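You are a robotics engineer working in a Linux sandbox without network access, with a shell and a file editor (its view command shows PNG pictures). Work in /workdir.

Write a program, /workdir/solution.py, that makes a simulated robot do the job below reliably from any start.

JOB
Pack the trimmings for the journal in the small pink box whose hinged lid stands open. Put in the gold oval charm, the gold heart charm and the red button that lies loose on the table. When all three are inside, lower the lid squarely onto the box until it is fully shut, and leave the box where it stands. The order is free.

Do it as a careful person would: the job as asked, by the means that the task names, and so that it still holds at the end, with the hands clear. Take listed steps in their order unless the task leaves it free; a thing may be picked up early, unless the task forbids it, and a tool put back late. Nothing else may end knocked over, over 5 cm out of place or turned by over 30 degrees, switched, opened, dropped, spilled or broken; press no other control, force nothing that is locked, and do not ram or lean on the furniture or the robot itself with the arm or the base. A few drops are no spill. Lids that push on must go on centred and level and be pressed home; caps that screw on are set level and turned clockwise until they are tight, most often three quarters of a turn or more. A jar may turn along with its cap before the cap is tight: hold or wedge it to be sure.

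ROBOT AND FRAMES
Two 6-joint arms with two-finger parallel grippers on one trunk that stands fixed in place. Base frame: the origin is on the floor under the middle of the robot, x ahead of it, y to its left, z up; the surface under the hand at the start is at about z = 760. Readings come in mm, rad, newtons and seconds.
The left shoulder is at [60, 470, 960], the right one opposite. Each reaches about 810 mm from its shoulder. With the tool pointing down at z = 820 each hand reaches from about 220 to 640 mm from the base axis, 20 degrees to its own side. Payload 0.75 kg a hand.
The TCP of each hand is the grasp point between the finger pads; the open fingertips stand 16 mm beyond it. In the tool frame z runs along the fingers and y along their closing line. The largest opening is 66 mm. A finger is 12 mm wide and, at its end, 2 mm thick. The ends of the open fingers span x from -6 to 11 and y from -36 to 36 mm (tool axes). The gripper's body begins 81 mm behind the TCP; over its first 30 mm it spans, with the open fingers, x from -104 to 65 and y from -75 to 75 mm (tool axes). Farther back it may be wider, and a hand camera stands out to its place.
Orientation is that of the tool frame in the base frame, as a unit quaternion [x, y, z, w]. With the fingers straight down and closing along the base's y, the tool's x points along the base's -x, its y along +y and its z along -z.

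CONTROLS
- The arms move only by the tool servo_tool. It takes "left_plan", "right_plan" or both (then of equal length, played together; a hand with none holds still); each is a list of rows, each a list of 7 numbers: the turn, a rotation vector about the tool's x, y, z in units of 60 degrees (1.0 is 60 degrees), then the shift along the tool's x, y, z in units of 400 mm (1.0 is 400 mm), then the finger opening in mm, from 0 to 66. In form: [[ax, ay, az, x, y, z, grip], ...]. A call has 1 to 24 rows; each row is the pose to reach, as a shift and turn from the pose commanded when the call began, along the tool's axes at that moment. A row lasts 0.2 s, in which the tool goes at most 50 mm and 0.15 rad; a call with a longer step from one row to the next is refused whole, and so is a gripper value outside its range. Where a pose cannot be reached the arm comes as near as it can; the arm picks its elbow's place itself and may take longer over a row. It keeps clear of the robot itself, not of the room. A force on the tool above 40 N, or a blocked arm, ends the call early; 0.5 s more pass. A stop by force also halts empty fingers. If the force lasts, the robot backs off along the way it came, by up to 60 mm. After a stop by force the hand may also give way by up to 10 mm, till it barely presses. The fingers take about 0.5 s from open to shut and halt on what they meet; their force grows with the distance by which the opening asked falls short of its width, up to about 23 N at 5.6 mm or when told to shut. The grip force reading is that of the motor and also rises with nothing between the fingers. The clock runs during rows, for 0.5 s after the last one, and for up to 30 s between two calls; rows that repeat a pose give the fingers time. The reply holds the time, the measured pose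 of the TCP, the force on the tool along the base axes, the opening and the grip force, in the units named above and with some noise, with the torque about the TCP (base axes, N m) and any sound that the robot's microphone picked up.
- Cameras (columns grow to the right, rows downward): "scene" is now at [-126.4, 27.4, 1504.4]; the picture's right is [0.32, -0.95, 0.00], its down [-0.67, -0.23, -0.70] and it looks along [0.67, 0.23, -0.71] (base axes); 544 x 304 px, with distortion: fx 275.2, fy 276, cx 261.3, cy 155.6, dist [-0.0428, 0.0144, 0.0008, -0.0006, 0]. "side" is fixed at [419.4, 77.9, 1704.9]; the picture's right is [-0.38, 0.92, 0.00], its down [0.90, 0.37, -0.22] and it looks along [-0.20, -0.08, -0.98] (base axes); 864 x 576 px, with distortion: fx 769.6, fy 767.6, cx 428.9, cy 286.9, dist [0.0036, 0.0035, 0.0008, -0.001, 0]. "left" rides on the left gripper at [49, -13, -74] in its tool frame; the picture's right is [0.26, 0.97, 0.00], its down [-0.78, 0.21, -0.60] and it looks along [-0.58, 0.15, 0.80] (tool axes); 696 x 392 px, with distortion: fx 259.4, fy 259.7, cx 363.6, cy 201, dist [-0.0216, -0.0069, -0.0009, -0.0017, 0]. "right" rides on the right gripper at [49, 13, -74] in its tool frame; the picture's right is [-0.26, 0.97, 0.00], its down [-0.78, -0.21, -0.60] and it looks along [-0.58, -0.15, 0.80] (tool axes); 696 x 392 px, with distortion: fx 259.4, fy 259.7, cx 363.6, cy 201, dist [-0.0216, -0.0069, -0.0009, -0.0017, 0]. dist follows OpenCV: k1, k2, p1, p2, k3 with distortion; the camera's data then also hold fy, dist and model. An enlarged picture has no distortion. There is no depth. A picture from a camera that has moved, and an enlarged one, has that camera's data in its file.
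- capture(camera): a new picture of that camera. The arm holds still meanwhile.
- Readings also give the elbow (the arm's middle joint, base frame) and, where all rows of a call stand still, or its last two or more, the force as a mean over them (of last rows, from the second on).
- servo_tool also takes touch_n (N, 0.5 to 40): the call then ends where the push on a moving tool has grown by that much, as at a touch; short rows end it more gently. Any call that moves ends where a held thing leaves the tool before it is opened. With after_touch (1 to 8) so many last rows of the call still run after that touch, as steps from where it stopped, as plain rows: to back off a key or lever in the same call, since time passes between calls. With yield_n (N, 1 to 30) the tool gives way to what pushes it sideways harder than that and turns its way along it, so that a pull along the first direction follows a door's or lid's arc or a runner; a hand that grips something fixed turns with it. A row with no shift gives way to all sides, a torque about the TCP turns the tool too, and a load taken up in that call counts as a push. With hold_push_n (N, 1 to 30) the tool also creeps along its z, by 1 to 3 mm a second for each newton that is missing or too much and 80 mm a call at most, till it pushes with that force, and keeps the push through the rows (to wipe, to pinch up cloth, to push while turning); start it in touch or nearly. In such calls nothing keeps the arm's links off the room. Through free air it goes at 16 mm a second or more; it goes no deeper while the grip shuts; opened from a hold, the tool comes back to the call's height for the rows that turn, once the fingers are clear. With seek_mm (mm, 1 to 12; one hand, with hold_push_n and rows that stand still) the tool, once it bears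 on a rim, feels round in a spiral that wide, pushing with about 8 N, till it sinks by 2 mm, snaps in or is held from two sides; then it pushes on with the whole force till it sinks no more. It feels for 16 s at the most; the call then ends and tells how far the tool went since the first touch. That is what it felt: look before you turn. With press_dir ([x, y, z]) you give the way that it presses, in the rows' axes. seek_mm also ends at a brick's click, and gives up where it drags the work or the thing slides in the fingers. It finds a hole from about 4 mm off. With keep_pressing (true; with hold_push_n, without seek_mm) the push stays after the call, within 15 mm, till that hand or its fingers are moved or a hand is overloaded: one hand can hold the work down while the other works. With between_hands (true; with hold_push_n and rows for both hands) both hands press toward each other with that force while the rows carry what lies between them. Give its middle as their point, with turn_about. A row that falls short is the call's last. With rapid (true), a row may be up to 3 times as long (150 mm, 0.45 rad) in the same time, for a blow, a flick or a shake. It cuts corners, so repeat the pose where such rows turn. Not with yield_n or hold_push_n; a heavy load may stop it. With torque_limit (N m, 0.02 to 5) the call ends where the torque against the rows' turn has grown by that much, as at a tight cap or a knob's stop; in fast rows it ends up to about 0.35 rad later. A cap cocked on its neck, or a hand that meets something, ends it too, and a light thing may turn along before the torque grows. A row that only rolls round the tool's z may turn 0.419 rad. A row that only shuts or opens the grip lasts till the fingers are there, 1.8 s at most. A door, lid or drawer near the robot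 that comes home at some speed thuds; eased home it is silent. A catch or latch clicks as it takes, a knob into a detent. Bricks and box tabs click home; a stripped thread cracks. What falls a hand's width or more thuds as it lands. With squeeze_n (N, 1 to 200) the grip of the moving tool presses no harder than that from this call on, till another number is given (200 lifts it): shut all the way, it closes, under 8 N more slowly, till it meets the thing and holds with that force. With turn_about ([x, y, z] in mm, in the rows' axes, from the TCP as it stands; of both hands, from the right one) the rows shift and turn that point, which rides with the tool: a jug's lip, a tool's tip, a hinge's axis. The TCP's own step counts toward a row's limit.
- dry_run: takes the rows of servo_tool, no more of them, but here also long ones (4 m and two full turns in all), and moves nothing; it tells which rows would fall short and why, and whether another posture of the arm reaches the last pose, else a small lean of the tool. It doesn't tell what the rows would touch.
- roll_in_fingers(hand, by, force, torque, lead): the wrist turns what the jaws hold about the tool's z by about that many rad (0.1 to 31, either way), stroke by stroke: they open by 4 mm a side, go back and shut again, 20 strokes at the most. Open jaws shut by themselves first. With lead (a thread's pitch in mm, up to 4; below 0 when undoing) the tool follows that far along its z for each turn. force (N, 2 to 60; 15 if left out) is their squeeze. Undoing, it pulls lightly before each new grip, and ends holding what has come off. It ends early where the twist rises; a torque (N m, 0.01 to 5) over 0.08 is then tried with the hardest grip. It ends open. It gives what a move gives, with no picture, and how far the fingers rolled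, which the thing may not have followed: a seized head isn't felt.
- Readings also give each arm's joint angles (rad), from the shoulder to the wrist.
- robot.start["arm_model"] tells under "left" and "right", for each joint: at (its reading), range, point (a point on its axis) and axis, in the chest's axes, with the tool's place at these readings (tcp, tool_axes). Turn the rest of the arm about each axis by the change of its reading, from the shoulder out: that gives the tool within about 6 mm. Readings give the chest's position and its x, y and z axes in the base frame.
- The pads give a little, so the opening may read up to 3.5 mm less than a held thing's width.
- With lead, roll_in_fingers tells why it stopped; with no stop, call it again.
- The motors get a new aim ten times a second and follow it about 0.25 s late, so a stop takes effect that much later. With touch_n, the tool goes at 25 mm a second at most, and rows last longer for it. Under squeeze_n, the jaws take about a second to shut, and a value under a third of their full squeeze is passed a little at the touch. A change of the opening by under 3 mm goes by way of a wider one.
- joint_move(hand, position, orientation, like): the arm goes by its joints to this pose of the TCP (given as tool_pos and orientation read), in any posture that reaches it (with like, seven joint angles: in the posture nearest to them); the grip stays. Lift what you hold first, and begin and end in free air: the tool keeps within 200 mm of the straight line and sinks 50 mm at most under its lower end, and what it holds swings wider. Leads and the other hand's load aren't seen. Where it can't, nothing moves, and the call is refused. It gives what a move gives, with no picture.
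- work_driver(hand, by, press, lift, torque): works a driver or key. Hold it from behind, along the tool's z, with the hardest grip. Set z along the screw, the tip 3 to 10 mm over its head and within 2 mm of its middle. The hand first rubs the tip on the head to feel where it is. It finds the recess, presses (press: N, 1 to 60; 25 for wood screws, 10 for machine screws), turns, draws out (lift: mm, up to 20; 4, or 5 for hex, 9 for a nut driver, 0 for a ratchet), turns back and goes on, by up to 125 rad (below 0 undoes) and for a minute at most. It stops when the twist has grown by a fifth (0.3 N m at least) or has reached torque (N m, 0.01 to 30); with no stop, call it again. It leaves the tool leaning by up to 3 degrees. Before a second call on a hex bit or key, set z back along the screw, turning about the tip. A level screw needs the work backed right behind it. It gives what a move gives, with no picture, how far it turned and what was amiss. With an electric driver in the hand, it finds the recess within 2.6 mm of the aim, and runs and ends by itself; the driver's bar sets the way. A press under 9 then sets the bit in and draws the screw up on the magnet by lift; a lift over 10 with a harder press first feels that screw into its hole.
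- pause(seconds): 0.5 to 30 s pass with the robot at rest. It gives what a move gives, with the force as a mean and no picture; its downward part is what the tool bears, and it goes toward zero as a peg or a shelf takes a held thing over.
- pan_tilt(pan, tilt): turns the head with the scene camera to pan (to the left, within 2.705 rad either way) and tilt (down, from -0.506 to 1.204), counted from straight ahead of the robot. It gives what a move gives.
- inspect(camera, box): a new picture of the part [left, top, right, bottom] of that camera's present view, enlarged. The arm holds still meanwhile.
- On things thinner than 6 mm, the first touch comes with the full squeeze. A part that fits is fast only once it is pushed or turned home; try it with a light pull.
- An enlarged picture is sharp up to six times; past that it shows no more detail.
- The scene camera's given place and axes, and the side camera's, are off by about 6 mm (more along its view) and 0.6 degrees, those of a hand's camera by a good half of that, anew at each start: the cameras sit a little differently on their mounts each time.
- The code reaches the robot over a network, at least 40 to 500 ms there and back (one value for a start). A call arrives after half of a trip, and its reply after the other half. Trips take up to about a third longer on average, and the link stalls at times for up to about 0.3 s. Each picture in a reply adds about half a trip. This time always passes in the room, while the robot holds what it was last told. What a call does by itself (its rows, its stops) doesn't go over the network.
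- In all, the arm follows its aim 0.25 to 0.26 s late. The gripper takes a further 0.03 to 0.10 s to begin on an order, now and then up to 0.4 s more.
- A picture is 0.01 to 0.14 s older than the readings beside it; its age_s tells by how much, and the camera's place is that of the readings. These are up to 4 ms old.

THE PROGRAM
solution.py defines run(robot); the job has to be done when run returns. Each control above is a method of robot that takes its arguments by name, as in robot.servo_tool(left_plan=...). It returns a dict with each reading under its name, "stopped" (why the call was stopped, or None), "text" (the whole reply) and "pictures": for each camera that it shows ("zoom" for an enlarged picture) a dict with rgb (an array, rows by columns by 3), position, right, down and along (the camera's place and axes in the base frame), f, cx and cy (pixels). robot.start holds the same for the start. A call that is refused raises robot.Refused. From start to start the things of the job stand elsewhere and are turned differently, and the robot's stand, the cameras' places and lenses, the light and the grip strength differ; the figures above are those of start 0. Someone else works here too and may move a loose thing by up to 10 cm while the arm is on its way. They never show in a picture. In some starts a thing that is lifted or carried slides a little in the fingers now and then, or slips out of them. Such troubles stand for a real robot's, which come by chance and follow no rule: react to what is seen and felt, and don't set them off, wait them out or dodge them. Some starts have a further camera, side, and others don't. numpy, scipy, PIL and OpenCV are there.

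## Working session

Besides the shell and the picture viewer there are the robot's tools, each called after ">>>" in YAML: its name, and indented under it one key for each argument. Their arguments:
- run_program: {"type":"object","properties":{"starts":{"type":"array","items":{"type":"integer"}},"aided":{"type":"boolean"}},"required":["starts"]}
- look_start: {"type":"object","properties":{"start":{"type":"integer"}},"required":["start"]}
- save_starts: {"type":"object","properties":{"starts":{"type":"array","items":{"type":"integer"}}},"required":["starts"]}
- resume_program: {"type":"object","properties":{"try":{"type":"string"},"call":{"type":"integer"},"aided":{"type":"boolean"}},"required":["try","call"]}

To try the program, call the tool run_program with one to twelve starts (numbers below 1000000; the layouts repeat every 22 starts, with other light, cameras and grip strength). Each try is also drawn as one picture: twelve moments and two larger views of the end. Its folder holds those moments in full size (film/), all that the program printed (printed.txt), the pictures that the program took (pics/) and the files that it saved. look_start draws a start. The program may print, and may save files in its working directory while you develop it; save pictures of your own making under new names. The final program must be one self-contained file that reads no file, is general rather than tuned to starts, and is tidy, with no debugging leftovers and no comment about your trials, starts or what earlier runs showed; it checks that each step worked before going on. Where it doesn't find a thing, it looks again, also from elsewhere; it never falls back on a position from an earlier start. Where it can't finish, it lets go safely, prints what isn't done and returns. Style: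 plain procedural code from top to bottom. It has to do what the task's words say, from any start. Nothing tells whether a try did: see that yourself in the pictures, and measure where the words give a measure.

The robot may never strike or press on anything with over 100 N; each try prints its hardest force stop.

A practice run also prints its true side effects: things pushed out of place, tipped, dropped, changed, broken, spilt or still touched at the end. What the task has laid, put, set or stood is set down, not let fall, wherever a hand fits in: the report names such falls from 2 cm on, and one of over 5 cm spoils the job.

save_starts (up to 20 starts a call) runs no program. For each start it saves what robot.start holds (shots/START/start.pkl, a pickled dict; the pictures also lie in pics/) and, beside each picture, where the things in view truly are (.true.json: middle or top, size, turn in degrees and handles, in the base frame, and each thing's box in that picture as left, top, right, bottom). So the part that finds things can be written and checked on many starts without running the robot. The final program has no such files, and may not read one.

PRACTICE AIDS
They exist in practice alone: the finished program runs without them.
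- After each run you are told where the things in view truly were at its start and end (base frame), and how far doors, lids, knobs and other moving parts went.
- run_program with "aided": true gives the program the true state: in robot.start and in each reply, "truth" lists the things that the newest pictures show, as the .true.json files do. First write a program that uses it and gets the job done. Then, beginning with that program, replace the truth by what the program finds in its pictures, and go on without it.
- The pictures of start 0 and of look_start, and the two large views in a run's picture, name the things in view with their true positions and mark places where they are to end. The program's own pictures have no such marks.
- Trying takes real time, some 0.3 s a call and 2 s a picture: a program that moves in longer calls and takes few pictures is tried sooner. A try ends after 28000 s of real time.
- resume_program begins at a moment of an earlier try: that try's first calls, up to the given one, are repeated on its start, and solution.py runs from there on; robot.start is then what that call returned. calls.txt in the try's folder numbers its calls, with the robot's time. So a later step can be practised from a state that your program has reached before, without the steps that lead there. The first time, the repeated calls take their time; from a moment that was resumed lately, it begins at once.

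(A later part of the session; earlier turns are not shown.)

```bash
cd /workdir; sed -n 420,900p solution.py
```

```text
def bare_view(picture):
    return {"rgb": cv2.GaussianBlur(picture["rgb"].astype(np.float32), (0, 0), 0.7),
            "at": np.array(picture["position"], float),
            "axes": Rotation.from_matrix(np.c_[picture["right"], picture["down"], picture["along"]]).as_matrix(),
            "focal": np.array([picture["f"], picture.get("fy", picture["f"])]),
            "centre": np.array([picture["cx"], picture["cy"]]),
            "dist": np.array(picture.get("dist", np.zeros(5)), float),
            "free": np.ones(picture["rgb"].shape[:2], np.float32)}


def mounted(view, hand, error):
    """The view as from the hand camera's place in the tool frame; error is the mount's turn and shift."""
    axes = turned("ZYZ", [MIRROR[hand] * 14.82 * DEG, -36.63 * DEG, np.pi / 2])
    return dict(view, at=CAMERA[hand] + error[3:], axes=spun(error[:3]) @ axes)


def free_of_fingers(tool_view, opening):
    covered = np.zeros(tool_view["rgb"].shape[:2], np.uint8)
    for side, k in product((-1, 1), range(len(FINGER) - 1)):
        corners = np.vstack([lattice(s[1:3], side * (s[3:] + opening / 2), s[:1]) for s in FINGER[k:k + 2]])
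        cv2.fillConvexPoly(covered, cv2.convexHull(project(tool_view, corners, False).astype(np.int32)), 1)
    return 1 - cv2.dilate(covered, np.ones((5, 5), np.uint8)).astype(np.float32)


def make_view(job, camera, picture):
    """A picture with its colour cast taken out, its hues, and the best known place of its camera."""
    view = bare_view(picture)
    if camera not in job["cast"]:
        pixels = view["rgb"].reshape(-1, 3) + 1
        ratios = np.log(pixels / pixels[:, 1:2])
        grey = (np.abs(ratios).max(axis=1) < 0.22) & (pixels[:, 1] > 45) & (pixels[:, 1] < 170)
        job["cast"][camera] = np.exp(np.median(ratios[grey], axis=0)) if grey.any() else 1.0
    view["rgb"] = np.minimum(view["rgb"] / job["cast"][camera], 255 / np.max(job["cast"][camera]))
    red, green, blue = np.log(cv2.split(view["rgb"] + 6))
    view.update(camera=camera, redness=red - green, yellowness=green - blue)
    if camera in HANDS:
        nominal = mounted(view, camera, np.zeros(6))
        tool_axes = view["axes"] @ nominal["axes"].T
        view["joints"] = inverse(camera, (view["at"] - tool_axes @ nominal["at"], tool_axes))
        view["opening"] = job["reading"][camera + "_grip_width"]
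        place_camera(job, view)
    return view


def place_camera(job, view):
    hand = view["camera"]
    at, axes = view["pose"] = forward(hand, view["joints"] + job["est"][ZEROS[hand]])
    actual = mounted(view, hand, job["mount"][hand])
    view.update(at=at + axes @ actual["at"], axes=axes @ actual["axes"], free=free_of_fingers(actual, view["opening"]))


def snap(job, camera):
    return make_view(job, camera, job["robot"].capture(camera=camera)["pictures"][camera])


def zoom(job, view, place, radius):
    """An enlarged view of the surroundings of a place, or None if the camera does not face it."""
    middle = project(view, place)
    size = np.array(view["rgb"].shape[1::-1])
    half = radius * view["focal"] / length(place - view["at"]) * [1, 0.75]
    low, high = np.clip(middle - half, 0, size - 1), np.clip(middle + half, 0, size - 1)
    if np.any(high - low < half):
        return None
    reply = job["robot"].inspect(camera=view["camera"], box=[int(v) for v in np.r_[low, high]])
    return make_view(job, view["camera"], reply["pictures"]["zoom"])


def edge_strength(view):
    """How fast the brightness changes at each pixel, clear of the fingers."""
    shade = np.log(cv2.GaussianBlur(view["rgb"].mean(axis=2), (0, 0), 1) + 10)
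    return np.hypot(*np.gradient(shade)) * cv2.erode(view["free"], np.ones((17, 17)))


def find_edges(signal, pixels, normals, reach, ratio):
    """Along each normal, the steepest drop of the signal to under that ratio of it, and the size of the drop."""
    steps = np.arange(-reach - 3, reach + 3.1, 0.5)
    values = sample(signal, pixels[:, None] + normals[:, None] * steps[:, None])
    drops = values[:, 4:-8] - values[:, 8:-4]
    valid = np.where(values[:, 12:] < ratio * values[:, :-12], drops, 0)
    rows, best = np.arange(len(pixels)), np.clip(valid.argmax(axis=1), 1, drops.shape[1] - 2)
    before, peak, after = [drops[rows, best + k] for k in (-1, 0, 1)]
    between = np.clip((after - before) / np.maximum(2 * peak - before - after, 1e-3) / 2, -1, 1)
    return pixels + normals * (steps[6 + best] + between / 2)[:, None], valid[rows, best]


def fit_edges(locate, found, normals, x, prior, noise):
    """Robust least squares: adjust x till locate(x) lies on the edges found. Gives x, its covariance and the misses."""
    def misses(y):
        return np.sum((locate(y) - found) * normals, axis=1)
    stiffness = np.linalg.inv(prior)
    for _ in range(5):
        miss = misses(x)
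        slopes = np.array([misses(x + step) - miss for step in 1e-5 * np.eye(len(x))]) / 1e-5
        weighted = slopes / (noise ** 2 + miss ** 2)
        covariance = np.linalg.inv(stiffness + weighted @ slopes.T)
        x = x - covariance @ (stiffness @ x + weighted @ miss)
    return x, covariance, misses(x)


def fit_mount(views, hand):
    """How the hand camera truly sits, from the outline of the wide-open fingers in these views."""
    points, ahead = [], []
    for side, (a, b, count) in product((-1, 1), FINGER_EDGES):
        line = (np.linspace(a, b, count + 2) + [0, 33, 0])[::side] * [1, side, 1]
        points.append(line[1:-1])
        ahead.append(line[2:])
    points, nominal = np.vstack(points), mounted(views[0], hand, np.zeros(6))
    along = project(nominal, np.vstack(ahead)) - project(nominal, points)
    normals = along[:, ::-1] * [-1, 1] / length(along)[:, None]
    greys = [np.sqrt(view["rgb"].mean(axis=2)) for view in views]
    shifts = lattice(*[range(-11, 12)] * 3)
    pixels = project(nominal, points - shifts[:, None])
    contrast = sum(np.clip(sample(g, pixels + 2 * normals) - sample(g, pixels - 2 * normals), 0, 1.5) for g in greys)
    error = np.r_[0, 0, 0, shifts[contrast.sum(axis=1).argmax()]]
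    for reach in (5, 3, 2):
        pixels = project(mounted(nominal, hand, error), points)
        found, drops = map(np.concatenate, zip(*[find_edges(g, pixels, -normals, reach, 1) for g in greys]))
        which = np.nonzero(drops > 0.3)[0]
        seen = which % len(points)
        error = fit_edges(lambda x: project(mounted(nominal, hand, x), points[seen]), found[which], normals[seen],
                          error, np.diag([0.005] * 3 + [3.0] * 3) ** 2, reach / 4)[0]
    return error


# ---------------------------------------------------------------- seeing the box

def rounded(low, high, radius, bevel):
    """Corner points of a block with rounded upright edges and bevelled level ones."""
    points = []
    for angle, (inset, drop) in product((0, np.pi / 4, np.pi / 2), ((1, 0), (0.3, 0.3), (0, 1))):
        out = radius - inset * bevel
        corner = (high - low) / 2 - [radius - out * np.cos(angle), radius - out * np.sin(angle), drop * bevel]
        points.append((low + high) / 2 + corner * lattice((-1, 1), (-1, 1), (-1, 1)))
    return np.vstack(points)


BODY_CORNERS, LID_CORNERS = rounded(*BODY, 3.9, 1.0), rounded(*LID, 1.8, 1.8)


def box_corners(box, change=np.zeros(7)):
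    """Corner points of body and lid, after a small turn, shift and swing of the lid."""
    corners = from_box(box, np.array([BODY_CORNERS, swung(LID_CORNERS, box[4] + change[6])]))
    return (corners - box[:3]) @ spun(change[:3]).T + box[:3] + change[3:6]


def silhouette(view, corners, border=0, scale=1.0):
    image = np.zeros(np.int32(np.array(view["free"].shape) * scale) + 2 * border, np.float32)
    for solid in project(view, corners, False):
        cv2.fillConvexPoly(image, cv2.convexHull(np.int32(np.round(solid * scale + border))), 1)
    return image


def pink_mask(view):
    red, yellow = view["redness"], view["yellowness"]
    return (red > 0.13) & (red < 0.85) & (yellow > -0.1) & (yellow < 0.08 + 0.35 * red)


def gold_mask(view):
    red, yellow = view["redness"], view["yellowness"]
    return (yellow > 0.22) & (yellow > 1.1 * red) & (red > -0.03)


def pinkness(view):
    """How pink each pixel is. From close by, thin bright lines count too, for the light washes out the box's edges."""
    green = np.float32(view["rgb"][..., 1])
    lines = cv2.morphologyEx(green, cv2.MORPH_TOPHAT, cv2.getStructuringElement(cv2.MORPH_ELLIPSE, (15, 15)))
    washed_out = np.clip((green - 165) / 2, 0, 0.75 * lines) if view["camera"] in HANDS else 0
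    return view["rgb"] @ np.float32([1, -1.6, 0.6]) + washed_out


def pink_share(view, corners, trusted=1):
    """How much of the box's silhouette is pink; so many more pixels are taken as pink, lest a sliver decide."""
    shape = silhouette(view, corners) * view["free"]
    return (np.sum(shape * pink_mask(view)) + trusted) / (shape.sum() + trusted)


def best_shift(view, votes, box, border):
    """The shift in pixels that lays the box's silhouette on the most pink, and its score; votes is at half size."""
    scores = cv2.matchTemplate(silhouette(view, box_corners(box), border, 0.5), votes, cv2.TM_CCORR)
    _, score, _, where = cv2.minMaxLoc(scores)
    return 2 * (border - np.array(where)), score


def pink_votes(view):
    rows, columns = view["free"].shape
    return cv2.resize(np.where(pink_mask(view), view["free"], -view["free"]), (columns // 2, rows // 2))


def outline_points(view, corners):
    """Points along the box's outline, as weights of its corner points, with their outward normals in the picture."""
    flat = np.float32(project(view, corners, False))
    count, weights, normals = flat.shape[1], [], []
    for k in (0, 1):
        hull, other = cv2.convexHull(flat[k], returnPoints=False)[:, 0], cv2.convexHull(flat[1 - k])
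        for i, j in zip(hull, np.roll(hull, -1)):
            side = flat[k, j] - flat[k, i]
            parts = int(min(length(side) / 4, length(corners[k, j] - corners[k, i]) / 3))
            for t in (np.arange(parts) + 0.5) / max(parts, 1):
                normal = np.array([side[1], -side[0]]) / length(side)
                beyond = project(view, corners[k, i] * (1 - t) + corners[k, j] * t, False) + 2 * normal
                if cv2.pointPolygonTest(other, beyond.tolist(), True) < -3:
                    weights.append(np.bincount([k * count + i, k * count + j], [1 - t, t], 2 * count))
                    normals.append(normal)
    return np.reshape(weights, (-1, 2 * count)), np.reshape(normals, (-1, 2))


def fit_box(view, box, prior, shift=0):
    """Fit the box's outline to the edges of the pink. Gives the change (see box_corners), its covariance,
    and the share of the outline in view that fits, which is None if too little of it is in view."""
    signal = pinkness(view)
    brass = silhouette(view, from_box(box, HINGE + lattice((-55, 55), (-18, 18), (-12, 12)))[None]) * gold_mask(view)
    free = cv2.erode(view["free"] * (1 - brass), np.ones((9, 9), np.uint8), borderValue=0)
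    change = np.zeros(7)
    for reach in (14, 10, 6, 4, 3, 2):
        corners = box_corners(box, change)
        weights, normals = outline_points(view, corners)
        pixels = project(view, weights @ corners.reshape(-1, 3)) + shift
        shown, shift = sample(free, pixels) > 0.5, 0
        if shown.sum() < 25:
            return change, prior, None
        found, drops = find_edges(signal, pixels, normals, reach, 0.4)
        good = shown & (drops > 3) & (sample(free, found) > 0.5)
        change, covariance, misses = fit_edges(
            lambda x: project(view, weights[good] @ box_corners(box, x).reshape(-1, 3)),
            found[good], normals[good], change, prior, reach / 3)
    return change, covariance, np.sum(np.abs(misses) < 1.2) / shown.sum()


def search_box(view, near, lid_angles):
    """The box that best explains the pink about a place, whichever way it stands, and how well it does (0 to 1)."""
    votes, guesses, results = pink_votes(view), [], []
    for yaw, angle in product(np.arange(0, 360, 12) * DEG, lid_angles):
        shift, score = best_shift(view, votes, np.r_[near, yaw, angle], 50)
        middle = on_plane(view, project(view, near + 40 * UP) + shift, near[2] + 40)[0]
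        guesses.append((score, np.r_[middle[:2], near[2], yaw, angle]))
    for _, box in sorted(guesses, key=lambda guess: -guess[0])[:8]:
        change, _, share = fit_box(view, box, np.diag([0.01, 0.01, 0.2, 20, 20, 2, 0.05]) ** 2)
        results.append(((share or 0) * pink_share(view, box_corners(box, change)), box + change[[3, 4, 5, 2, 6]]))
    return max(results, key=lambda result: result[0])


def lid_angle(view, box):
    """The angle of the lid at which the box's outline fits a view best. Seen edge-on, an open lid hardly adds to
    the outline; but it cannot be down while the edges of the box's inside show."""
    top = project(view, from_box(box, lattice(range(-50, 51, 2), range(-42, 35, 2), LID[1:, 2])))
    lowest = 45 if np.mean(sample(edge_strength(view), top) > 0.03) > 0.18 else 0
    fits = []
    for angle in np.arange(lowest, 106, 7.5) * DEG:
        change, _, share = fit_box(view, np.r_[box[:4], angle], np.diag([0.005, 0.005, 0.05, 6, 6, 1, 0.03]) ** 2)
        fits.append((share or 0, angle + change[6]))
    return max(max(fits)[1], 0)


def gauge(job, view, loose=False):
    """Refine the box's place and the arm's joint zeros from a hand view (a Kalman update); loose allows for a box
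    or lid that has moved. False if the box is not where it was taken to be, None if the view does not tell."""
    hand, est, cov = view["camera"], job["est"].copy(), job["cov"].copy()
    cov[BOX, BOX] += np.diag([12, 12, 0, 0.1, 0.12] if loose else [0.5, 0.5, 0, 0.005, 0.01]) ** 2
    trial = dict(job, est=est)
    shift = best_shift(view, pink_votes(view), est[BOX], 30)[0] if loose else 0
    for shift in (shift, 0):
        box, (at, axes) = est[BOX], view["pose"]
        lever = np.eye(7, 6)
        lever[3:6, :3] = np.cross(np.eye(3), box[:3] - at).T
        moved = [forward(hand, view["joints"] + est[ZEROS[hand]] + step) for step in 1e-5 * np.eye(6)]
        twists = np.array([np.r_[Rotation.from_matrix(a @ axes.T).as_rotvec(), p - at] for p, a in moved]).T / 1e-5
        effect = np.zeros((7, len(est)))
        effect[:, ZEROS[hand]] = -lever @ twists
        effect[[3, 4, 5, 2, 6], BOX] = np.eye(5)
        prior = effect @ cov @ effect.T + lever @ np.diag([0.004] * 3 + [0.9] * 3) ** 2 @ lever.T
        change, covariance, share = fit_box(view, box, prior, shift)
        if share is None or share < 0.55 or change @ np.linalg.solve(prior, change) > 45:
            place_camera(job, view)
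            return None if share is None else False
        gain = cov @ effect.T @ np.linalg.inv(prior)
        est += gain @ change
        place_camera(trial, view)
    job["est"], job["cov"] = est, cov - gain @ (prior - covariance) @ gain.T
    return True


# ---------------------------------------------------------------- seeing the trimmings

def measure_patch(job, view, contour):
    """A patch of the picture as a flat thing on the table or on the box's floor: its middle and outline, the sizes of
    the matching ellipse, how much the outline waves about that, and the size of a pixel there."""
    box = job["est"][BOX]
    z = box[2] + THICK - 0.5
    if over_floor(box, on_plane(view, contour.mean(axis=0), z + WALL)[0]):
        z += WALL
    outline = np.float32(on_plane(view, contour, z)[:, :2])
    m = cv2.moments(outline - outline[0])
    area = max(m["m00"], 1e-6)
    middle = outline[0] + np.array([m["m10"], m["m01"]]) / area
    spread, axes = np.linalg.eigh([[m["mu20"], m["mu11"]], [m["mu11"], m["mu02"]]])
    sizes = 4 * np.sqrt(np.maximum(spread / area, 1e-6))
    grain = np.sqrt(area / cv2.contourArea(contour))
    return {"at": np.r_[middle, z], "outline": outline - middle, "sizes": sizes[::-1] + grain, "grain": grain,
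            "waviness": length(2 * (outline - middle) @ axes / sizes).std()}


def spot_things(job, view):
    """The trimmings that a view shows whole, by name."""
    red, yellow, grey = view["redness"], view["yellowness"], view["rgb"].mean(axis=2)
    gold, rosy = gold_mask(view), (yellow < 0.1 + 0.35 * red) & (yellow > -0.2)
    box, best = job["est"][BOX], {}
    at_box = cv2.dilate(silhouette(view, box_corners(box)), np.ones((15, 15))) > 0
    of_box = pink_mask(view) & at_box
    glare = (grey > 1.3 * cv2.medianBlur(np.uint8(np.clip(grey, 0, 255)), 101) + 15) & ~of_box
    plain = (np.hypot(red, yellow) < 0.2) | of_box | gold & at_box
    free = cv2.erode(view["free"], np.ones((3, 3), np.uint8), borderValue=0)
    masks = [("gold", gold & (yellow > 0.42), 0), ("gold", gold, 0), ("gold", (gold | glare) & (red < 0.4), 1),
             ("red", rosy & (red > 1.0), 0), ("red", rosy & (red > 0.72), 0), ("red", rosy & (red > 0.25), 2),
             ("red", rosy & (red > 0.25) & ~of_box | glare, 1)]
    for colour, mask, doubt in masks:
        mask = cv2.morphologyEx(np.uint8(mask), cv2.MORPH_OPEN, np.ones((2, 2), np.uint8), anchor=(-1, -1))
        for contour in cv2.findContours(mask, cv2.RETR_EXTERNAL, cv2.CHAIN_APPROX_NONE)[0]:
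            if not 35 < cv2.contourArea(contour) < 6000 or sample(free, contour[:, 0]).mean() < 0.92:
                continue
            thing = measure_patch(job, view, contour)
            if thing["waviness"] > 0.22 or length(thing["at"] - box[:3]) > 480:
                continue
            patch = cv2.drawContours(np.zeros_like(mask), [contour], 0, 1, -1)
            if colour == "red" and np.mean((rosy & (red > 0.25))[patch > 0]) < 0.25:
                continue
            around = cv2.dilate(patch, np.ones((13, 13))) > cv2.dilate(patch, np.ones((7, 7)))
            contrast = np.log((view["rgb"][patch > 0].mean(axis=0) + 6) / (view["rgb"][around].mean(axis=0) + 6))
            rim = thing["at"] + 1.1 * np.pad(thing["outline"], ((0, 0), (0, 1)))
            if plain[around].mean() < 0.7 or length(contrast) < 0.3 or in_sight(box, view["at"], rim).mean() < 0.9:
                continue
            for name, (its_colour, sizes, waviness) in TRIMMINGS.items():
                misfit = (doubt + np.sum(((thing["sizes"] - sizes) / (1.8 + 0.6 * thing["grain"])) ** 2)
                          + ((thing["waviness"] - np.hypot(waviness, 0.03 * thing["grain"])) / 0.03) ** 2)
                if its_colour == colour and misfit < best.get(name, {"misfit": 6})["misfit"]:
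                    best[name] = dict(thing, misfit=misfit)
    names = sorted(best, key=lambda name: best[name]["misfit"])
    return {name: best[name] for k, name in enumerate(names)
            if all(length(best[name]["at"] - best[other]["at"]) > 8 for other in names[:k])}


def litter_edges(job, view, place):
    """Points on the table round a place where a view shows sharp edges, other than those of box and trimmings."""
    box = job["est"][BOX]
    table = cv2.erode(1 - silhouette(view, box_corners(box)), np.ones((17, 17)))
    points = lattice(place[0] + np.arange(-120, 121, 3), place[1] + np.arange(-120, 121, 3), box[2:3])
    points = points[gap_to(to_box(box, points), *BODY) > 20]
    for thing in job["things"].values():
        points = points[length(points - thing["at"]) > 20]
    return points[sample(edge_strength(view) * table, project(view, points)) > 0.052]


# ---------------------------------------------------------------- choosing poses

def crowding(gap):
    return (max(16 - gap, 0) / 3.5) ** 2 + 12 * max(3 - gap, 0)


def strain(q):
    """The cost of postures: infinite out of the joints' ranges, high near a stretched elbow or a straight wrist."""
    shortfalls = np.maximum([1.1, 0.85, 0.6] - q[..., [2, 2, 4]], 0) / [0.25, 0.1, 0.2]
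    return np.where(in_range(q), np.sum(shortfalls ** 2, axis=-1) + 0.04 * q[..., 5] ** 2, np.inf)


def cheapest(costs, extra_cost):
    """The least total of cost and extra cost, and its index; the extra is worked out only where it can matter."""
    best = (np.inf, 0)
    for k in np.argsort(costs):
        if costs[k] >= 0.85 * best[0]:
            break
        best = min(best, (costs[k] + extra_cost(k), k))
    return best


def leaning(angles):
    """Tool axes with the fingers down, after leans about x and y and a turn about the fingers, in degrees."""
    return turned("XYZ", (angles + [0, 180, 0]) * DEG)


def likeness(q, postures):
    """How much postures are like the given ones: about 1 for each that is the same."""
    spread = np.array([0.3, 0.3, 0.4, 0.5, 0.5, 1.2])
    return sum(np.exp(-np.sum(((q - posture) / spread) ** 2, axis=-1) / 2) for posture in postures)


def hidden(job, hand, pose, points):
    """The share of these points that the hand camera would not see from a pose."""
    lens = job["lens"][hand]
    free = sample(lens["free"], project(lens, (points - pose[0]) @ pose[1]))
    return 1 - np.mean(free * in_sight(job["est"][BOX], pose[0] + pose[1] @ lens["at"], points))


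def plan_look(job, hand, points, unlike=()):
    """The cost and pose of a safe view of these points, in a posture unlike the given ones and those that failed."""
    box = job["est"][BOX]
    middle = (points.min(axis=0) + points.max(axis=0)) / 2
    options = lattice(range(-30, 31, 15), range(-30, 31, 15), range(0, 360, 30), (5, -20), (-50, 0, 50), TIP[2:])
    axes = leaning(options[:, :3])
    at = backed((middle - np.einsum("nij,nj->ni", axes, options[:, 3:]), axes), box[2] + LOOK_HEIGHT - middle[2])[0]
    q = inverse(hand, (at, axes))
    costs = (3 * strain(q) + 15 * (1 + axes[:, 2, 2]) + length(options[:, 3:] - TIP) / 40
             + 0.3 * length(q - joints(job, hand)) + 8 * likeness(q, [*unlike, *job["failed"][hand]]))
    cost, k = cheapest(costs, lambda k: (20 * hidden(job, hand, (at[k], axes[k]), points)
                                         + crowding(clearance(box, (at[k], axes[k]), gripper_points(66)) - 12)))
    return cost, (at[k], axes[k])


def grasps(job, thing, axes):
    """For a stack of tool axes: TCP positions that set the fingertips on the table to either side of a thing,
    its width between them, and how far the two points of contact are from facing each other."""
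    closing = axes[:, :2, 1]
    along = thing["outline"] @ closing.T
    weights = [np.exp((side - side.max(axis=0)) / 0.7) for side in (along, -along)]
    one, other = [w.T @ thing["outline"] / w.sum(axis=0)[:, None] for w in weights]
    middle = np.c_[thing["at"][:2] + (one + other) / 2, np.full(len(axes), job["est"][BOX][2])]
    low_corner = axes @ TIP - axes[:, :, 0] * np.clip(15 * axes[:, 2:, 0], -4.5, 4.5)
    return middle - low_corner, np.ptp(along, axis=0), np.sum((one - other) * closing[:, ::-1] * [1, -1], axis=1)


def grasp_pose(job, thing, axes):
    return grasps(job, thing, axes[None])[0][0], axes


def other_places(job, thing):
    return [other["at"] for other in job["things"].values() if length(other["at"] - thing["at"]) > 15]


def litter_near(job, place, radius):
    return min(np.sum(length(job["litter"] - place) < radius), 15)


def best_way_down(job, hand, thing, axes, costs, openings, last_openings):
    """Of these ways down to a thing, the best one once reach, room and view are counted: its cost, axes and opening."""
    box, avoid = job["est"][BOX], other_places(job, thing)
    at = grasps(job, thing, axes)[0]
    q = inverse(hand, (at, axes))
    costs = costs + strain(q) + 3 * likeness(q, job["failed"][hand])
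    costs[~in_range(inverse(hand, backed((at, axes), SAFE_HEIGHT)), 0.1)] = np.inf

    def extra_cost(k):
        poses = [backed((at[k], axes[k]), height) for height in (0, 25, 50, 80, 120)]
        gap = clearance(box, poses[0], gripper_points(last_openings[k]), avoid)
        if gap < 1:
            return np.inf
        gap = min(gap, *[clearance(box, pose, gripper_points(openings[k]), avoid) for pose in poses[1:]])
        return crowding(gap) + 20 * max(hidden(job, hand, pose, ring(thing["at"], 14)) for pose in poses[:4])
    cost, k = cheapest(costs, extra_cost)
    return cost, axes[k], openings[k]


def plan_pick(job, hand, thing):
    """To get hold of so thin an edge, the fingers have to stand nearly upright, and both on the bare table."""
    turn, lean, play = lattice(range(0, 360, 10), range(-20, 21, 5), (20, 10)).T
    axes = turned("ZY", np.c_[turn, lean + 180] * DEG)
    _, widths, skews = grasps(job, thing, axes)
    costs = np.abs(lean / 8) ** 3.5 + (skews / 2.5) ** 2 + widths - widths.min() + (20 - play) / 2
    costs += litter_near(job, thing["at"], 30) + sum(8 * (length(miss - thing["at"]) < 25) for miss in job["misses"])
    return best_way_down(job, hand, thing, axes, costs, *[np.round(widths + play)] * 2)


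def plan_touch(job, hand, thing):
    """To put their tips on a thing, the fingers may lean any way."""
    axes = leaning(lattice(range(-42, 43, 7), range(-42, 43, 7), range(0, 360, 12)))
    costs = SLIDE_COST + 10 * (1 + axes[:, 2, 2]) + 5 * axes[:, 2, 1] ** 2
    return best_way_down(job, hand, thing, axes, costs, [42] * len(axes), [TIPS_TOGETHER] * len(axes))


def onward_cost(job, hand):
    """The cost of bringing what that hand holds into the box, if need be by handing it on."""
    return min(job["access"][hand], RELAY_COST + job["access"][OTHER[hand]])


def plan_slide(job, hand, thing):
    """The cost, tool axes, opening and shift with which the fingertips best draw a thing out to where it can be
    picked up; the cost includes the rest of its way into the box."""
    first_cost, axes, opening = plan_touch(job, hand, thing)
    at = grasp_pose(job, thing, axes)[0] + THICK * UP
    skin = np.vstack([gripper_points(TIPS_TOGETHER), (ring(thing["at"], 12) - at) @ axes])
    shifts, parts = np.vstack([ring(0, 50, 12), ring(0, 85, 12)]), np.linspace(0.25, 1, 4)
    costs = first_cost + strain(inverse(hand, (at + shifts, axes))) + length(shifts) / 60
    for k, shift in enumerate(shifts):
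```

```bash
cd /workdir; sed -n 900,1230p solution.py
```

```text
    for k, shift in enumerate(shifts):
        costs[k] += np.min(length(to_box(job["est"][BOX], thing["at"] + shift) - job["bare"]), initial=60) / 30
        costs[k] += sum(litter_near(job, thing["at"] + shift * t, 16) for t in parts)

    def extra_cost(k):
        poses = [(at + shifts[k] * t, axes) for t in parts] + [backed((at + shifts[k], axes), 120 * t) for t in parts]
        gap = min(clearance(job["est"][BOX], pose, skin, other_places(job, thing)) for pose in poses)
        if gap < 2:
            return np.inf
        moved = dict(thing, at=thing["at"] + shifts[k])
        return crowding(gap) + min(plan_pick(job, taker, moved)[0] + onward_cost(job, taker) for taker in HANDS)
    cost, k = cheapest(costs, extra_cost)
    return cost, axes, opening, shifts[k]


def plan_fetch(job, hand, thing):
    """The better of picking a thing up and sliding it out first, in the form of plan_slide; a pick has no shift."""
    cost, axes, opening = plan_pick(job, hand, thing)
    plans = [(cost + onward_cost(job, hand), axes, opening, None)]
    if cost > 2 * SLIDE_COST:
        plans.append(plan_slide(job, hand, thing))
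    return min(plans, key=lambda plan: plan[0])


def choose_hand(job, thing):
    inside = over_floor(job["est"][BOX], thing["at"])
    return min(HANDS, key=lambda hand: (job["access"][hand] if inside else plan_fetch(job, hand, thing)[0],
                                        length(thing["at"] - SHOULDER[hand])))


def best_drop(job, hand, skin, options, floor):
    """Of these fingertip places and leans, the best for letting go over a floor: its cost, the option and its pose.
    The ends of the box are filled first."""
    box, axes, fall = job["est"][BOX], leaning(options[:, 3:]), options[:, 2] - floor
    heights = -np.min((skin[skin[:, 2] > 0] - TIP) @ axes[:, 2].T, axis=0)
    at = tip_at(options[:, :3] + np.outer(heights, UP), axes)[0]
    costs = strain(inverse(hand, (at, axes))) + ((heights + fall) / 6) ** 2 + fall / 3
    costs += np.maximum(28 - np.abs(to_box(box, options[:, :3])[:, 0]), 0) / 3 * (len(job["packed"]) < 2)
    for thing in job["things"].values():
        costs += np.minimum((np.maximum(32 - length(options[:, :2] - thing["at"][:2]), 0) / 4) ** 2, 10)
    costs[(fall < -0.1) | ~in_range(inverse(hand, backed((at, axes), SAFE_HEIGHT)), 0.1)] = np.inf
    cost, k = cheapest(costs, lambda k: crowding(
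        min(clearance(box, backed((at[k], axes[k]), height), skin) for height in (0, 28))))
    return cost, options[k], (at[k], axes[k])


def plan_drop(job, hand, load, opening, spots):
    """The cost and pose of the best way to set a thing down near one of these spots, sought from coarse to fine,
    and anew from other leans where room is scarce. load is the thing's rim in the tool frame."""
    skin, plans = np.vstack([gripper_points(opening), load]), []
    coarse = lattice(range(-36, 37, 12), range(-36, 37, 12), range(0, 360, 30))
    for offset in ((0, 0, 0), (6, 6, 15), (6, 0, 8), (0, 6, 22)):
        options = np.array([np.r_[spot, angles] for spot in spots for angles in coarse + offset])
        for scale in (1, 0.5, 0.5, 0):
            cost, option, pose = best_drop(job, hand, skin, options, spots[0][2])
            options = option + scale * lattice(*[(-1, 0, 1)] * 6) * [6, 6, 4, 5, 5, 12]
        plans.append((cost, pose))
        if cost < 10:
            break
    return min(plans, key=lambda plan: plan[0])


def floor_spots(box):
    return from_box(box, lattice((-30, 0, 30), (-14, 8), [WALL]))


def with_lid(job, angle):
    return dict(job, est=np.r_[job["est"][:-1], angle])


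def lid_is_tipped(job):
    return job["est"][BOX][4] < LID_TIPPED + 10 * DEG


def access_costs(job):
    """What it costs each hand to get into the box while that is empty and wide open."""
    empty, spots = dict(with_lid(job, LID_OPEN), things={}), floor_spots(job["est"][BOX])
    return {hand: plan_drop(empty, hand, ring(TIP, 14), 32, spots)[0] for hand in HANDS}


def better_lid_angle(job, thing, cost):
    """The angle to which the lid should first be swung, if any, where fetching a thing now has this cost:
    forward to make room behind the box, and back again once that room is no longer needed."""
    def cost_at(angle):
        return min(plan_fetch(with_lid(job, angle), hand, thing)[0] for hand in HANDS)
    if lid_is_tipped(job):
        return LID_OPEN if cost_at(LID_OPEN) < 0.8 * TIGHT else None
    return LID_TIPPED if cost > TIGHT and cost > TIPPING_COST + cost_at(LID_TIPPED) else None


def plan_relay(job, hand, taker, load, opening):
    """The cost and pose of the best way to set a thing down on a bare place from which the taker can pick it up."""
    spots = [spot for spot in from_box(job["est"][BOX], job["bare"])
             if all(length(spot - other["at"]) > 55 for other in job["things"].values())]
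    outline = ring(0, 11, 36)[:, :2]
    costs = [plan_pick(with_lid(job, LID_OPEN), taker, {"at": spot, "outline": outline})[0] for spot in spots]
    cost, k = cheapest(costs, lambda k: plan_drop(job, hand, load, opening, [spots[k]])[0])
    if cost == np.inf:
        return cost, None
    return cost + job["access"][taker], plan_drop(job, hand, load, opening, [spots[k]])[1]


def plan_carry(job, hand, goal, load):
    """Poses that bring a held thing to a goal pose, low over the table and round the lid, if there is such a way.
    It is the shortest one through scattered waypoints; a leg is checked once it is part of the best way so far."""
    box = job["est"][BOX]
    skin = np.vstack([gripper_points(round(job["reading"][hand + "_grip_width"])), load])

    def carried(point, axes):
        height = np.interp(gap_to(to_box(box, point)[:2], *BODY[:, :2]), (35, 85), (OVER_RIM, OVER_TABLE))
        return tip_at(np.r_[point[:2], box[2] + height - np.min((load - TIP) @ axes[2])], axes)

    def room(pose):
        return clearance(box, pose, skin) if in_range(inverse(hand, pose), 0.1) else -np.inf

    draws = np.random.default_rng(0).uniform(-1, 1, (600, 6)) * [210, 210, 0, 28, 28, 180]
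    stops = [carried(box[:3] + draw[:3], leaning(draw[3:])) for draw in draws]
    stops = [pose_now(job, hand), goal] + [pose for pose in stops if room(pose) > 7][:150]
    tips, q = np.array([tip_of(pose) for pose in stops]), np.array([inverse(hand, pose) for pose in stops])
    rows = np.ceil(np.maximum(length(tips[:, None] - tips) / 14, np.abs(q[:, None] - q).max(axis=2) / 0.12))

    @cache
    def leg(i, j):
        poses, least = [], np.clip(min(room(stops[i]), room(stops[j])) - 2, 0, 6.5)
        for t in np.arange(1, rows[i, j] + 1) / rows[i, j]:
            poses.append(carried(tips[i] + (tips[j] - tips[i]) * t, forward(hand, q[i] + (q[j] - q[i]) * t)[1]))
            if room(poses[-1]) < least:
                return []
        return poses

    costs = rows + 3
    for _ in range(1500):
        onward = dijkstra(costs.T, indices=1, return_predecessors=True)[1]
        path, i = [], 0
        while onward[i] >= 0 and leg(i, onward[i]):
            path, i = path + leg(i, onward[i]), onward[i]
        if onward[i] < 0:
            return path
        costs[i, onward[i]] = np.inf
    return []


def lid_stages(start_angle, end_angle, first_lean, last_lean):
    """How the fingers lead the lid, its edge loosely between them. To shut it, the back one tips it over, and the
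    front one bears it down to the rim and slips out from under the overhang. Each row holds the front fingertip's
    angle and radius about the hinge, the lean of the fingers toward the box's front, and their opening."""
    stages = []
    for angle in np.linspace(start_angle, max(end_angle, LID_FALLS), 13):
        lean = np.interp(angle, (LID_FALLS, LID_OPEN), (last_lean, first_lean))
        slant = np.pi / 2 - lean - angle
        slack = np.interp(abs(start_angle - angle), (0, 12 * DEG), (24, 8))
        tips = LID_LENGTH * np.cos(slant) - 17
        sides = (-LID_LENGTH * np.sin(slant), -tips * np.tan(slant))
        front = min(sides) - slack / 2
        stages.append((np.pi / 2 - lean + np.arctan2(front, tips), np.hypot(front, tips), lean,
                       np.ptp(sides) + 5.5 / np.cos(slant) + slack))
    if end_angle > LID_FALLS:
        return np.array(stages)
    lowest = max(11 - 64 * np.sin(last_lean), -14) / 90
    for angle in np.r_[np.linspace(stages[-1][0], 8 * DEG, 17)[1:], np.linspace(7 * DEG, lowest, 32)]:
        stages.append((angle, np.interp(angle / DEG, (-9, -3, 2, 30), (91.5, 90, 90, 78)), last_lean,
                       np.interp(angle / DEG, (36, 50), (64, 24))))
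    stages += [(lowest, radius, last_lean, 64) for radius in (*range(92, 98), 100, 104)]
    return np.array(stages)


def lid_poses(box, stages, side_lean, flip, along):
    """The poses for these stages, with the hand leaning to the side, turned half round or not, and placed along the
    hinge as given."""
    angle, radius, lean, opening = stages.T
    front = np.c_[0 * angle + along, -radius * np.cos(angle), radius * np.sin(angle) + 5 * abs(np.sin(side_lean))]
    middle = HINGE + front + opening[:, None] / 2 * np.c_[0 * lean, np.cos(lean), np.sin(lean)]
    axes = box_axes(box) @ turned("XYZ", lattice(lean, [np.pi + side_lean], [flip]))
    return tip_at(from_box(box, middle), axes)


def plan_lid(job, hand):
    """The cost of the best way to lower the lid, and its settings for lid_stages and lid_poses."""
    box, skin = job["est"][BOX], gripper_points(40)
    body = skin[skin[:, 2] < -60]
    options = lattice((0, 15, 30), range(10, 36, 5), range(-40, 41, 10), (0, 180), (-36, -18, 0, 18, 36))
    costs = np.sum(((options - [0, 25, 0, 0, 0]) / [25, 7, 22, np.inf, 30]) ** 2, axis=1)
    options[:, :4] *= DEG

    def extra_cost(k):
        stages = lid_stages(LID_OPEN, 0, *options[k, :2])
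        at, axes = lid_poses(box, stages, *options[k, 2:])
        cost = max(strain(inverse(hand, (at, axes))).max(), strain(inverse(hand, backed((at[0], axes[0]), 50))))
        if cost == np.inf:
            return cost
        return cost + crowding(min(clearance(np.r_[box[:4], stages[j, 0] + 8 * DEG], (at[j], axes[j]), body)
                                   for j in range(0, len(stages), 8)))
    cost, k = cheapest(costs, extra_cost)
    return cost, options[k]


# ---------------------------------------------------------------- looking

def fixed_cameras(job):
    return [camera for camera in ("scene", "side") if camera in job["robot"].start["pictures"]]


def overviews(job):
    """Views of the desk from the fixed cameras; later ones have the arms and the head turned other ways."""
    for outward, swing in ((55, 0), (85, 35), (85, -35)):
        for hand in HANDS:
            park(job, hand, outward * DEG)
        dx, dy, dz = job["est"][BOX][:3] - job["robot"].start["pictures"]["scene"]["position"]
        job["reading"] = job["robot"].pan_tilt(pan=float(np.arctan2(dy, dx) + swing * DEG),
                                               tilt=float(min(np.arctan2(-dz, np.hypot(dx, dy)), 1.2)))
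        for camera in fixed_cameras(job):
            yield snap(job, camera)


def pink_places(view):
    """Places on the table under pink patches of about the box's size within reach, the nearest first."""
    places = []
    mask = cv2.morphologyEx(np.uint8(pink_mask(view)), cv2.MORPH_CLOSE, np.ones((3, 3), np.uint8))
    mask = cv2.morphologyEx(mask, cv2.MORPH_OPEN, np.ones((5, 5), np.uint8))
    for contour in cv2.findContours(mask, cv2.RETR_EXTERNAL, cv2.CHAIN_APPROX_NONE)[0]:
        outline = on_plane(view, contour, TABLE + 40) - 40 * UP
        middle = outline.mean(axis=0)
        if 3000 < cv2.contourArea(np.float32(outline[:, :2])) < 45000:
            places.append((min(length(middle - SHOULDER[hand]) for hand in HANDS), middle))
    return [place for distance, place in sorted(places, key=lambda entry: entry[0]) if distance < 850]


def bare_places(view, box):
    """Places round the box, in its frame, where this view shows nothing but the plain table."""
    places = np.vstack([ring(box[:3], radius, radius // 8) for radius in (115, 150, 185)])
    pixels = project(view, places[:, None] + np.vstack([ring(0, radius, 3 * radius) for radius in range(4, 38, 4)]))
    edges = sample(edge_strength(view), pixels, 1) > 0.05
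    tinted = sample(np.hypot(view["redness"], view["yellowness"]), pixels) > 0.25
    bright = sample(view["rgb"][..., 1], pixels) > 190
    return to_box(box, places[np.mean(edges | tinted | bright, axis=1) < 0.015])


def find_box(job):
    for view in overviews(job):
        for place in pink_places(view)[:4]:
            close = zoom(job, view, place, 230)
            for angles in ([LID_OPEN], [0, 30 * DEG, 80 * DEG]) if close else ():
                score, box = search_box(close, place, angles)
                if score > 0.55:
                    job["est"][BOX] = np.r_[box[:2], job["est"][BOX][2], box[3:]]
                    job["cov"][BOX, BOX] += np.diag([10, 10, 0, 0.03, 0.05]) ** 2
                    job["things"] = spot_things(job, close) | job["things"]
                    job["bare"] = bare_places(close, box)
                    job["access"] = access_costs(job)
                    return
    raise Setback("the pink box is not to be seen")


def lose_box(job):
    job["access"], job["gauged"] = None, set()
    job["things"] = {name: thing for name, thing in job["things"].items() if name not in job["packed"]}
    raise Setback("the box is not as it was seen before")


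def note_things(job, view):
    """Remember the trimmings in a view, unless they are known to lie elsewhere, and return them all."""
    seen = spot_things(job, view)
    for name, thing in seen.items():
        if length(thing["at"] - job["things"].get(name, thing)["at"]) < 35:
            job["things"][name] = thing
    return seen


def track_box(job, view):
    """Refine the estimates by what a hand view shows of the box, and notice if it has been moved."""
    before = job["est"][BOX].copy()
    if gauge(job, view) is not False:
        return
    if gauge(job, view, loose=True):
        if length(box_corners(job["est"][BOX]) - box_corners(before)).max() > 15:
            lose_box(job)
    elif pink_share(view, box_corners(before), 5000) < 0.82:
        lose_box(job)


def look(job, hand):
    """Take a hand picture, keep track of the box by it, and return the trimmings seen."""
    view = snap(job, hand)
    track_box(job, view)
    return note_things(job, view)


def go_to_see(job, hand, points, unlike=()):
    cost, pose = plan_look(job, hand, points, unlike)
    if cost > TOO_TIGHT:
        raise Setback(f"the {hand} hand cannot get a view")
    travel(job, hand, pose, 66)
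    return snap(job, hand)


def box_marks(box):
    """Points to have in view for a good look at the box: on its floor, beside its rim and beside its lid's edge."""
    corners = np.vstack([lattice((-66, 66), (-50, 40), [38]), swung(lattice((-66, 66), [-56], [38]), box[4])])
    return np.vstack([floor_spots(box), from_box(box, corners)])


def view_box(job, hand, unlike=()):
    """Look at the box from above and make sure of its place and of the lid's angle; returns the trimmings seen."""
    box = job["est"][BOX].copy()
    for _ in range(2):
        view = go_to_see(job, hand, box_marks(box), unlike)
        angle = lid_angle(view, box)
        swung_on = abs(angle - box[4]) > 12 * DEG
        if swung_on:
            job["est"][BOX][4] = angle
        if gauge(job, view, loose=swung_on) or gauge(job, view, loose=True):
            return note_things(job, view)
        job["est"][BOX], unlike = box, [*unlike, view["joints"]]
    lose_box(job)


def bring_in(job, hand):
    """Get the other arm out of the way. Where the box is new to a hand, measure its camera's mount and gauge it."""
    park(job, OTHER[hand])
    if hand in job["gauged"]:
        return
    views = []
    for _ in range(4):
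        views.append(go_to_see(job, hand, box_marks(job["est"][BOX]), [view["joints"] for view in views]))
    job["mount"][hand] = fit_mount(views, hand)
    fits = 0
    for view in views:
        place_camera(job, view)
        fits += bool(gauge(job, view, loose=not fits))
    if fits < 2:
        lose_box(job)
```

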